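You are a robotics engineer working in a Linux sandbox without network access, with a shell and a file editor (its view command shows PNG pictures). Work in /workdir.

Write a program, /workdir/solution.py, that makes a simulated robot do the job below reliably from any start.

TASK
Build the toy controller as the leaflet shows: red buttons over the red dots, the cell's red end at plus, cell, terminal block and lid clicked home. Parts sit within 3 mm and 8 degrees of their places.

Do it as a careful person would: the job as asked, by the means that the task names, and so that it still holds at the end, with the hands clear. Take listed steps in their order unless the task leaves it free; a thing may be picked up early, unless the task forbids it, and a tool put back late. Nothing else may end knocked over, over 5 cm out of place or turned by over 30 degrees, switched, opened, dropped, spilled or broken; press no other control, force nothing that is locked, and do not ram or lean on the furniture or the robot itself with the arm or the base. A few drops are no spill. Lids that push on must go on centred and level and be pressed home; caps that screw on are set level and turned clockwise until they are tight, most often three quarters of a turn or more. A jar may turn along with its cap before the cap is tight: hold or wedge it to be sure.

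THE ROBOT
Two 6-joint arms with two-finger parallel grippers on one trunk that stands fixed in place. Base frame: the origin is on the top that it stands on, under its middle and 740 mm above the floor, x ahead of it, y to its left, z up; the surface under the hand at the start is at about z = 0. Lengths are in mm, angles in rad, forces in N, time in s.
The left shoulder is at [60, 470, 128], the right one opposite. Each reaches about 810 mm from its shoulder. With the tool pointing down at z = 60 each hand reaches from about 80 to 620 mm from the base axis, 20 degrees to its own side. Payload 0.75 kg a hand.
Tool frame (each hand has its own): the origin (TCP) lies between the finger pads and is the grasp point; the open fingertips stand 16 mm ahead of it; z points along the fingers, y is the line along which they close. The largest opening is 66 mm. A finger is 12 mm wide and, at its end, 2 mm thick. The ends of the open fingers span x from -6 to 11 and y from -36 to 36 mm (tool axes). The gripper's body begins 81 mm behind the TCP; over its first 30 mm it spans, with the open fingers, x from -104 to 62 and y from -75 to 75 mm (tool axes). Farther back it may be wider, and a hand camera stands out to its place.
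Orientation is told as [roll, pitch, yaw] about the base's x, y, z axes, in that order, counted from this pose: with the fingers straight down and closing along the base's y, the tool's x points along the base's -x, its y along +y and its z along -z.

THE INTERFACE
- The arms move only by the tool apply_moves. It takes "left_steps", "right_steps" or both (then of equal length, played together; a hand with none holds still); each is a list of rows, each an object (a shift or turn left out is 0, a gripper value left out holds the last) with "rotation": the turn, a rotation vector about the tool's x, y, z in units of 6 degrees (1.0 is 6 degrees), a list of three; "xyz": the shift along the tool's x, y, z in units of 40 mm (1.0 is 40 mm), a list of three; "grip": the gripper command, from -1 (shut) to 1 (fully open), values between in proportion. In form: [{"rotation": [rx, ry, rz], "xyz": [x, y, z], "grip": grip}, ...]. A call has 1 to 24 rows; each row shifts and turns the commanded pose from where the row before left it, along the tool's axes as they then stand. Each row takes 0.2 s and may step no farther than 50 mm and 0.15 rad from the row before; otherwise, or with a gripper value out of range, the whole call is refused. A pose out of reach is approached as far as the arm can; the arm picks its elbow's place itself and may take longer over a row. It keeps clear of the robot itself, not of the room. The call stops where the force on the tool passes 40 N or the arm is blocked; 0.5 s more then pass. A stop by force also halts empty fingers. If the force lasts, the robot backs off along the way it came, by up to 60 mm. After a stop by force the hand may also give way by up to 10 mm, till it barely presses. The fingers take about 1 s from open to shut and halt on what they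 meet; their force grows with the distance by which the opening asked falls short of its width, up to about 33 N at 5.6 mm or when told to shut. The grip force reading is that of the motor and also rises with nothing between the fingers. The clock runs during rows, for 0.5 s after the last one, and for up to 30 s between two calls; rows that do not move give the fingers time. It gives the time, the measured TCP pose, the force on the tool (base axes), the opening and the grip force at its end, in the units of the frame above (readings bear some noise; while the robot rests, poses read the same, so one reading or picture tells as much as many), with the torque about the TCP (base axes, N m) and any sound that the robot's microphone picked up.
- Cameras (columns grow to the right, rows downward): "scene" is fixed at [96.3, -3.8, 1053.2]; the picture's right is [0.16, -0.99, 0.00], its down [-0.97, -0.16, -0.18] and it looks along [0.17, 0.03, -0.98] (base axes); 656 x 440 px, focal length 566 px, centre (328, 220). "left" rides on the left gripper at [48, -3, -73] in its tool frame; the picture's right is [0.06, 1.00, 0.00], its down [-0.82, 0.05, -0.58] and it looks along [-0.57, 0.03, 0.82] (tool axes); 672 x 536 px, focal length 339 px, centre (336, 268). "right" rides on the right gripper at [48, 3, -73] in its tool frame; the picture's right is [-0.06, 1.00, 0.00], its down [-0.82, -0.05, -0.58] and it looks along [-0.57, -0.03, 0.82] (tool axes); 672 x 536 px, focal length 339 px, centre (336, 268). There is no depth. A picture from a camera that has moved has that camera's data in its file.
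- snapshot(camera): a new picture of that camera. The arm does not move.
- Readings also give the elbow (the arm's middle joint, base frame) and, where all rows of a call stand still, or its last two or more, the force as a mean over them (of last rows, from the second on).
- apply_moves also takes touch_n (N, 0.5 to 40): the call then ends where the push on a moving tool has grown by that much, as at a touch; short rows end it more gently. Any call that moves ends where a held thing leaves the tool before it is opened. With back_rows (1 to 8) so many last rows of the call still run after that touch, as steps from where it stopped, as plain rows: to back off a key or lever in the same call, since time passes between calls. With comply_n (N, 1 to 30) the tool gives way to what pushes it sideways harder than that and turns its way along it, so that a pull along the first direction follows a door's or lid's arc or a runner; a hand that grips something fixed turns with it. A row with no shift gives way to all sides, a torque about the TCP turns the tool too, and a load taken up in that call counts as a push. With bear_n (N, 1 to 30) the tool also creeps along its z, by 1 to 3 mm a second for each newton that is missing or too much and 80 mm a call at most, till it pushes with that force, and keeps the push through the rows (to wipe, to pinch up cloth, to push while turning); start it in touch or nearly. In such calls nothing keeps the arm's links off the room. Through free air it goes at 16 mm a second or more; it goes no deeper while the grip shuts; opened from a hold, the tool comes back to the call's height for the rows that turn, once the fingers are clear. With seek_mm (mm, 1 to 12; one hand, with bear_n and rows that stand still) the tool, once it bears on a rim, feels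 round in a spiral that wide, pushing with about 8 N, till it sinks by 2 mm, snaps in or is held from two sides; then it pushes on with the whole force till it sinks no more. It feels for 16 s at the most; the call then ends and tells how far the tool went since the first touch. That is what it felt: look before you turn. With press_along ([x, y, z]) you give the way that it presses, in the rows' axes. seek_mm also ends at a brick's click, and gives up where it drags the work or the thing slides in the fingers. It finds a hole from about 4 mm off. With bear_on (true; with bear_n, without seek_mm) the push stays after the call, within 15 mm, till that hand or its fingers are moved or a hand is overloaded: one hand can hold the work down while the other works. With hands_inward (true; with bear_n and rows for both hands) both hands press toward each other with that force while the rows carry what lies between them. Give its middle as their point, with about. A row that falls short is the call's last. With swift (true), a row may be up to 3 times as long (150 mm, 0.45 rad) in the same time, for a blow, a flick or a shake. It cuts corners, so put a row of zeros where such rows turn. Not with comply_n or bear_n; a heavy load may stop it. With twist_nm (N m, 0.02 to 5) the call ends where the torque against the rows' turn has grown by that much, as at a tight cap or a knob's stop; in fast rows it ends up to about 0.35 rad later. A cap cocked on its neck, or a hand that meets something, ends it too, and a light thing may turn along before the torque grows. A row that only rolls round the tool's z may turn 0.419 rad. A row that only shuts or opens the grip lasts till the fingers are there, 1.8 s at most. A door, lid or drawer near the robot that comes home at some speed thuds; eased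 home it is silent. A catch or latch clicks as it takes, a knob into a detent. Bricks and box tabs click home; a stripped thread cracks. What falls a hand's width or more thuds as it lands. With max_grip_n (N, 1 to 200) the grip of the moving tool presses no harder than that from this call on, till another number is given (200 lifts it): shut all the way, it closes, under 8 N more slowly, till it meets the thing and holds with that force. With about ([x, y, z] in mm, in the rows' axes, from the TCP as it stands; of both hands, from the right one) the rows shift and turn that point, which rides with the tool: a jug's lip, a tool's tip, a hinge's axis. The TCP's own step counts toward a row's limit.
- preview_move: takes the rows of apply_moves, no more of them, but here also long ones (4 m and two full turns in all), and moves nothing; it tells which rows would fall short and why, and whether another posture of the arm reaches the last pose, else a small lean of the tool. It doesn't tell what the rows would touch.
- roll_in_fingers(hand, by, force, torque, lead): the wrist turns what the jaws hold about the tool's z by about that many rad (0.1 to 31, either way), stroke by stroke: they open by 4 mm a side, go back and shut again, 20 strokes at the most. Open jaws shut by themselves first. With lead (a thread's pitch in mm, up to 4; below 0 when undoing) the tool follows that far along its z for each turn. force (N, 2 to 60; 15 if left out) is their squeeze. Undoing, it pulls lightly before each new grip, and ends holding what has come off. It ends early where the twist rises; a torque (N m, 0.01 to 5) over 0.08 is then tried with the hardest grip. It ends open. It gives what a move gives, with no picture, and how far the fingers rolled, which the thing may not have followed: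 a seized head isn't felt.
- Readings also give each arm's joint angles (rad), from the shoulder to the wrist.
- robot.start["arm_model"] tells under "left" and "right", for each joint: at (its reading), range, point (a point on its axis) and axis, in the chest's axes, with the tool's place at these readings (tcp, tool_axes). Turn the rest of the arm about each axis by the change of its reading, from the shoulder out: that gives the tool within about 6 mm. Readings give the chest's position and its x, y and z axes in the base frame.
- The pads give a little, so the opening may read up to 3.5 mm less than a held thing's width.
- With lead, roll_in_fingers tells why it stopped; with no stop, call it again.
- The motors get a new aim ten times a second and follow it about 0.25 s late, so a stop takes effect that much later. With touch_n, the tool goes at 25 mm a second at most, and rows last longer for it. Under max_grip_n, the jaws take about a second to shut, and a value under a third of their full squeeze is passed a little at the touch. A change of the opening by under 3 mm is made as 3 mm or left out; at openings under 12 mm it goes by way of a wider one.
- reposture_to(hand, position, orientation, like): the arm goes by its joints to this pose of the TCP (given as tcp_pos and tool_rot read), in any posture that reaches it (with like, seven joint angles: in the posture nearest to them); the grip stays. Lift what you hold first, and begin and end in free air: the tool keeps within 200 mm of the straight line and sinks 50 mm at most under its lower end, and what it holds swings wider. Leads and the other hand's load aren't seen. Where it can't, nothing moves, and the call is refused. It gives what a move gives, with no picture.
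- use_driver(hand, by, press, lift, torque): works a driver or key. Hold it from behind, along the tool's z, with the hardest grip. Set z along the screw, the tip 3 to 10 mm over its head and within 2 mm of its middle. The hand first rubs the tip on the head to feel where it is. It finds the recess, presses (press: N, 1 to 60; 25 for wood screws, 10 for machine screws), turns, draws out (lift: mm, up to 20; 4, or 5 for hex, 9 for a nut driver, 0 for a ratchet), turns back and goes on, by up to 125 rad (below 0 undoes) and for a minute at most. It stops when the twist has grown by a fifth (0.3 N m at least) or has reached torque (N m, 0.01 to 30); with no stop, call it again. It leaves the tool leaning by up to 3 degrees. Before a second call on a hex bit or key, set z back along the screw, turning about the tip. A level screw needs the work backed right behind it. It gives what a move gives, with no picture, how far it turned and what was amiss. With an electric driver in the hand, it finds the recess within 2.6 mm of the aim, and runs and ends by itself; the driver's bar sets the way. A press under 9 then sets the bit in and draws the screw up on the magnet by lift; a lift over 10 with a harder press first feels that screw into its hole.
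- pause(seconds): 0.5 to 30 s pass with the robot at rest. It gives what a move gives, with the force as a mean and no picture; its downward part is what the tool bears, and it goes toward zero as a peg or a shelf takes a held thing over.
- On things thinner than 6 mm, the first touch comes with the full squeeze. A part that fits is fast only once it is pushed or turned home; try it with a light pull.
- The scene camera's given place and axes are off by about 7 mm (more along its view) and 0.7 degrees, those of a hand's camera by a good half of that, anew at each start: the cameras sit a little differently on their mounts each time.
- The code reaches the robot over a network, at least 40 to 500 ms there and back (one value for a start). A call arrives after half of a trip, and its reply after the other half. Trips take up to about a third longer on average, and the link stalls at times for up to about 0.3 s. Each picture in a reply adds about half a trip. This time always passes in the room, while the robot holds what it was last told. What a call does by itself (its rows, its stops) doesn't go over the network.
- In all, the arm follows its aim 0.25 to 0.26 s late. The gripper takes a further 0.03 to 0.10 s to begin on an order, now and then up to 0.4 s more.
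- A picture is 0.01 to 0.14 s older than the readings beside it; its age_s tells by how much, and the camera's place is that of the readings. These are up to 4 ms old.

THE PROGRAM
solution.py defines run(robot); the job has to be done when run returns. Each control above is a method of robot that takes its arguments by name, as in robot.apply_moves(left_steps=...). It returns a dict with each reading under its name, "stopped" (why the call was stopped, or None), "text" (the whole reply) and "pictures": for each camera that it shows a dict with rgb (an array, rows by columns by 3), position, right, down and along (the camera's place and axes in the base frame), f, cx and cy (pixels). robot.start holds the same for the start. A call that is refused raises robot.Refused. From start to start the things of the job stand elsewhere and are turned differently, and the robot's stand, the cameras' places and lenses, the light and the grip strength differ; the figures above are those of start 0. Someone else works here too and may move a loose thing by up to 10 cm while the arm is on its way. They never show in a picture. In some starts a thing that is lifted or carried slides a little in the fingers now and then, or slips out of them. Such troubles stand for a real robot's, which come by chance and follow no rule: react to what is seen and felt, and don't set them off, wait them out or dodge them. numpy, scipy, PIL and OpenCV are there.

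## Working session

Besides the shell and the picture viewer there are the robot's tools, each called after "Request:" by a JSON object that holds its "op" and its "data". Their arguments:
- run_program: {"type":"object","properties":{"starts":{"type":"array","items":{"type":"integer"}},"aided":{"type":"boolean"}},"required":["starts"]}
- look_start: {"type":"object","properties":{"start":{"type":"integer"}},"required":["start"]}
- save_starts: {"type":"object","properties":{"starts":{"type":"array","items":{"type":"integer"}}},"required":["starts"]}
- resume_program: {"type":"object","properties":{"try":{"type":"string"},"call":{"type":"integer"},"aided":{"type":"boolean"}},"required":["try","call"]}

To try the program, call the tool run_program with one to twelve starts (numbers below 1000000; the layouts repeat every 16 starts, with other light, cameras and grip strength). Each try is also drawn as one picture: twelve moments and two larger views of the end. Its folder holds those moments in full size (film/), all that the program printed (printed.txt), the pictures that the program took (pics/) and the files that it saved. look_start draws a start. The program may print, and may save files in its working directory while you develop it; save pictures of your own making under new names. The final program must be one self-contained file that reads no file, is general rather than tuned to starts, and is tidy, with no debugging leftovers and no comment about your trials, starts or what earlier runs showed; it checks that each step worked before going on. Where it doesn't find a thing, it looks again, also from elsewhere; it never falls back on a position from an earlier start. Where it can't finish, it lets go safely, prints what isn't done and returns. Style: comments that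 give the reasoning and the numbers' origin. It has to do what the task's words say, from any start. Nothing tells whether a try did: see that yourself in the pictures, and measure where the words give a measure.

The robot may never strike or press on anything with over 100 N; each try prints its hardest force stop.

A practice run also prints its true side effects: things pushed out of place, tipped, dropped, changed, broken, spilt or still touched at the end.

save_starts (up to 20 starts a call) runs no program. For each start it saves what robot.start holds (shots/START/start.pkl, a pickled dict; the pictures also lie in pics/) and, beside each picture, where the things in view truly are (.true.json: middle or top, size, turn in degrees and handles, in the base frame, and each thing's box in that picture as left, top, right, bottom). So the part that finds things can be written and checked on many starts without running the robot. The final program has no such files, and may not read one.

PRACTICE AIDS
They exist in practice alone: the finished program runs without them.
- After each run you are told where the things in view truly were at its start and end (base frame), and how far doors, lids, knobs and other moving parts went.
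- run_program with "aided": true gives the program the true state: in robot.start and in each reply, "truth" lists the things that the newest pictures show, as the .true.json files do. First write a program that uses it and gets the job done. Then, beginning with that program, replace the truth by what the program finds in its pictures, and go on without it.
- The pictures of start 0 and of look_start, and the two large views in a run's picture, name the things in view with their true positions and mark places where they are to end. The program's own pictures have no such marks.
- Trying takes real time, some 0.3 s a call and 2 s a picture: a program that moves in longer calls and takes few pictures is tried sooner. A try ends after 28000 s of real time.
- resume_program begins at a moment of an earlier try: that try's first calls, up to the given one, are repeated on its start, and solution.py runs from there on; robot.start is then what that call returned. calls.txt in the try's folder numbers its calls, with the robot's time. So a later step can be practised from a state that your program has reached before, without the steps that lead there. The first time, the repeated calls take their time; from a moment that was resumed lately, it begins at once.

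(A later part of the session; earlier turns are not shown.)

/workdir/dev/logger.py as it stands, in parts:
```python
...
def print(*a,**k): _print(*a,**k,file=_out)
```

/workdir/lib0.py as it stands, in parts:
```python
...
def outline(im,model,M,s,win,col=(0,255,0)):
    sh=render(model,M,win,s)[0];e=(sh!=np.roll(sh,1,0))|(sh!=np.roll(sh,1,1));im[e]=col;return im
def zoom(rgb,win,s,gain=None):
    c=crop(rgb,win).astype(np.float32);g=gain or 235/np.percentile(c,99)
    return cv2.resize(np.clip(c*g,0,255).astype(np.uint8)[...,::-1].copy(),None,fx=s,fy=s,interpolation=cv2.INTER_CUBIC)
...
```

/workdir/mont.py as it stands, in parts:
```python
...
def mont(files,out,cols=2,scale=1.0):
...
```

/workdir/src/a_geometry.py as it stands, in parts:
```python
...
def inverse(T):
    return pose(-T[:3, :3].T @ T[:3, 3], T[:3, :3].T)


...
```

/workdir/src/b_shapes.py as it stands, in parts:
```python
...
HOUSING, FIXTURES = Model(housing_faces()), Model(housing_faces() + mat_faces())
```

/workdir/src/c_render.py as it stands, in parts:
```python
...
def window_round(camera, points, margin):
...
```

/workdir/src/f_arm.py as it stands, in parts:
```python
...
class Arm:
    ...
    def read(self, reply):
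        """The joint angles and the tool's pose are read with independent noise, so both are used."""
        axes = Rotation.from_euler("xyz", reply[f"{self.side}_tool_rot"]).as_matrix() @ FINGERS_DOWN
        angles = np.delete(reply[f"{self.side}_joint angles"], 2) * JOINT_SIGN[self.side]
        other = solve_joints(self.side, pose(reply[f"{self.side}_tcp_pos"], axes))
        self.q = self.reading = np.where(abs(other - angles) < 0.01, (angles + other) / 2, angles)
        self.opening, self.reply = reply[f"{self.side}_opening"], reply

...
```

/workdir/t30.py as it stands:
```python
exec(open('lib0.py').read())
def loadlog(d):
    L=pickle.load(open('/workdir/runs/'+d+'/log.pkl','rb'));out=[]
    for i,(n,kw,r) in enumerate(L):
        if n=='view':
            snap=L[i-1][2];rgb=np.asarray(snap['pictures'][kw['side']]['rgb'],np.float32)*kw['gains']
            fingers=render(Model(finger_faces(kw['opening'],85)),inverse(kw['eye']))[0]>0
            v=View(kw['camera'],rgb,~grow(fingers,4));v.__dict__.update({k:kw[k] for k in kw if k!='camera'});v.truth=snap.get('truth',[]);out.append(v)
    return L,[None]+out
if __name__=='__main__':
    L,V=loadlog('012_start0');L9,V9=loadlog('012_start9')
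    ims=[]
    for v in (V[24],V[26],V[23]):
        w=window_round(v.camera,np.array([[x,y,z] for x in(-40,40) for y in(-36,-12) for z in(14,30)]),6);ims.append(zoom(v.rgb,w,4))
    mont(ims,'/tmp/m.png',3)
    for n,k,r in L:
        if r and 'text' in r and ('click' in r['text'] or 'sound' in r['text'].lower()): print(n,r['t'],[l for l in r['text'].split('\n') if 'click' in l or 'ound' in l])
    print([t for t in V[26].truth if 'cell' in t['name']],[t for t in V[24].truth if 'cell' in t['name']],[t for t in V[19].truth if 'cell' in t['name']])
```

View /tmp/m.png

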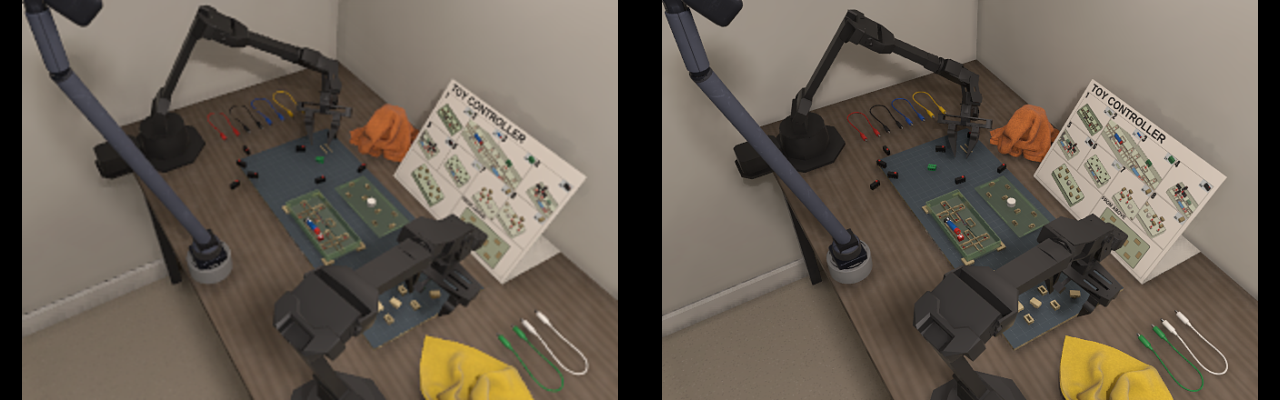

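```bash
cd /workdir; cat > t31.py <<'E'
exec(open('t30.py').read().split("if __name__")[0])
L,V=loadlog('012_start0');L9,V9=loadlog('012_start9')
ims=[]
for v in (V[20],V[23]):
    w=window_round(v.camera,np.array([[x,y,z] for x in(-48,10) for y in(-36,32) for z in(14,26)]),2);im=zoom(v.rgb,w,3);outline(im,HOUSING,inverse(v.camera),3,w,(0,255,255));ims.append(im);print(v.camera[:3,3],im.shape)
mont(ims,'/tmp/m.png',2)
E
python3 t31.py
```

```text
[-43.78 -29.85 132.67] (675, 822, 3)
[-42.25 -28.25 121.31] (744, 918, 3)
```

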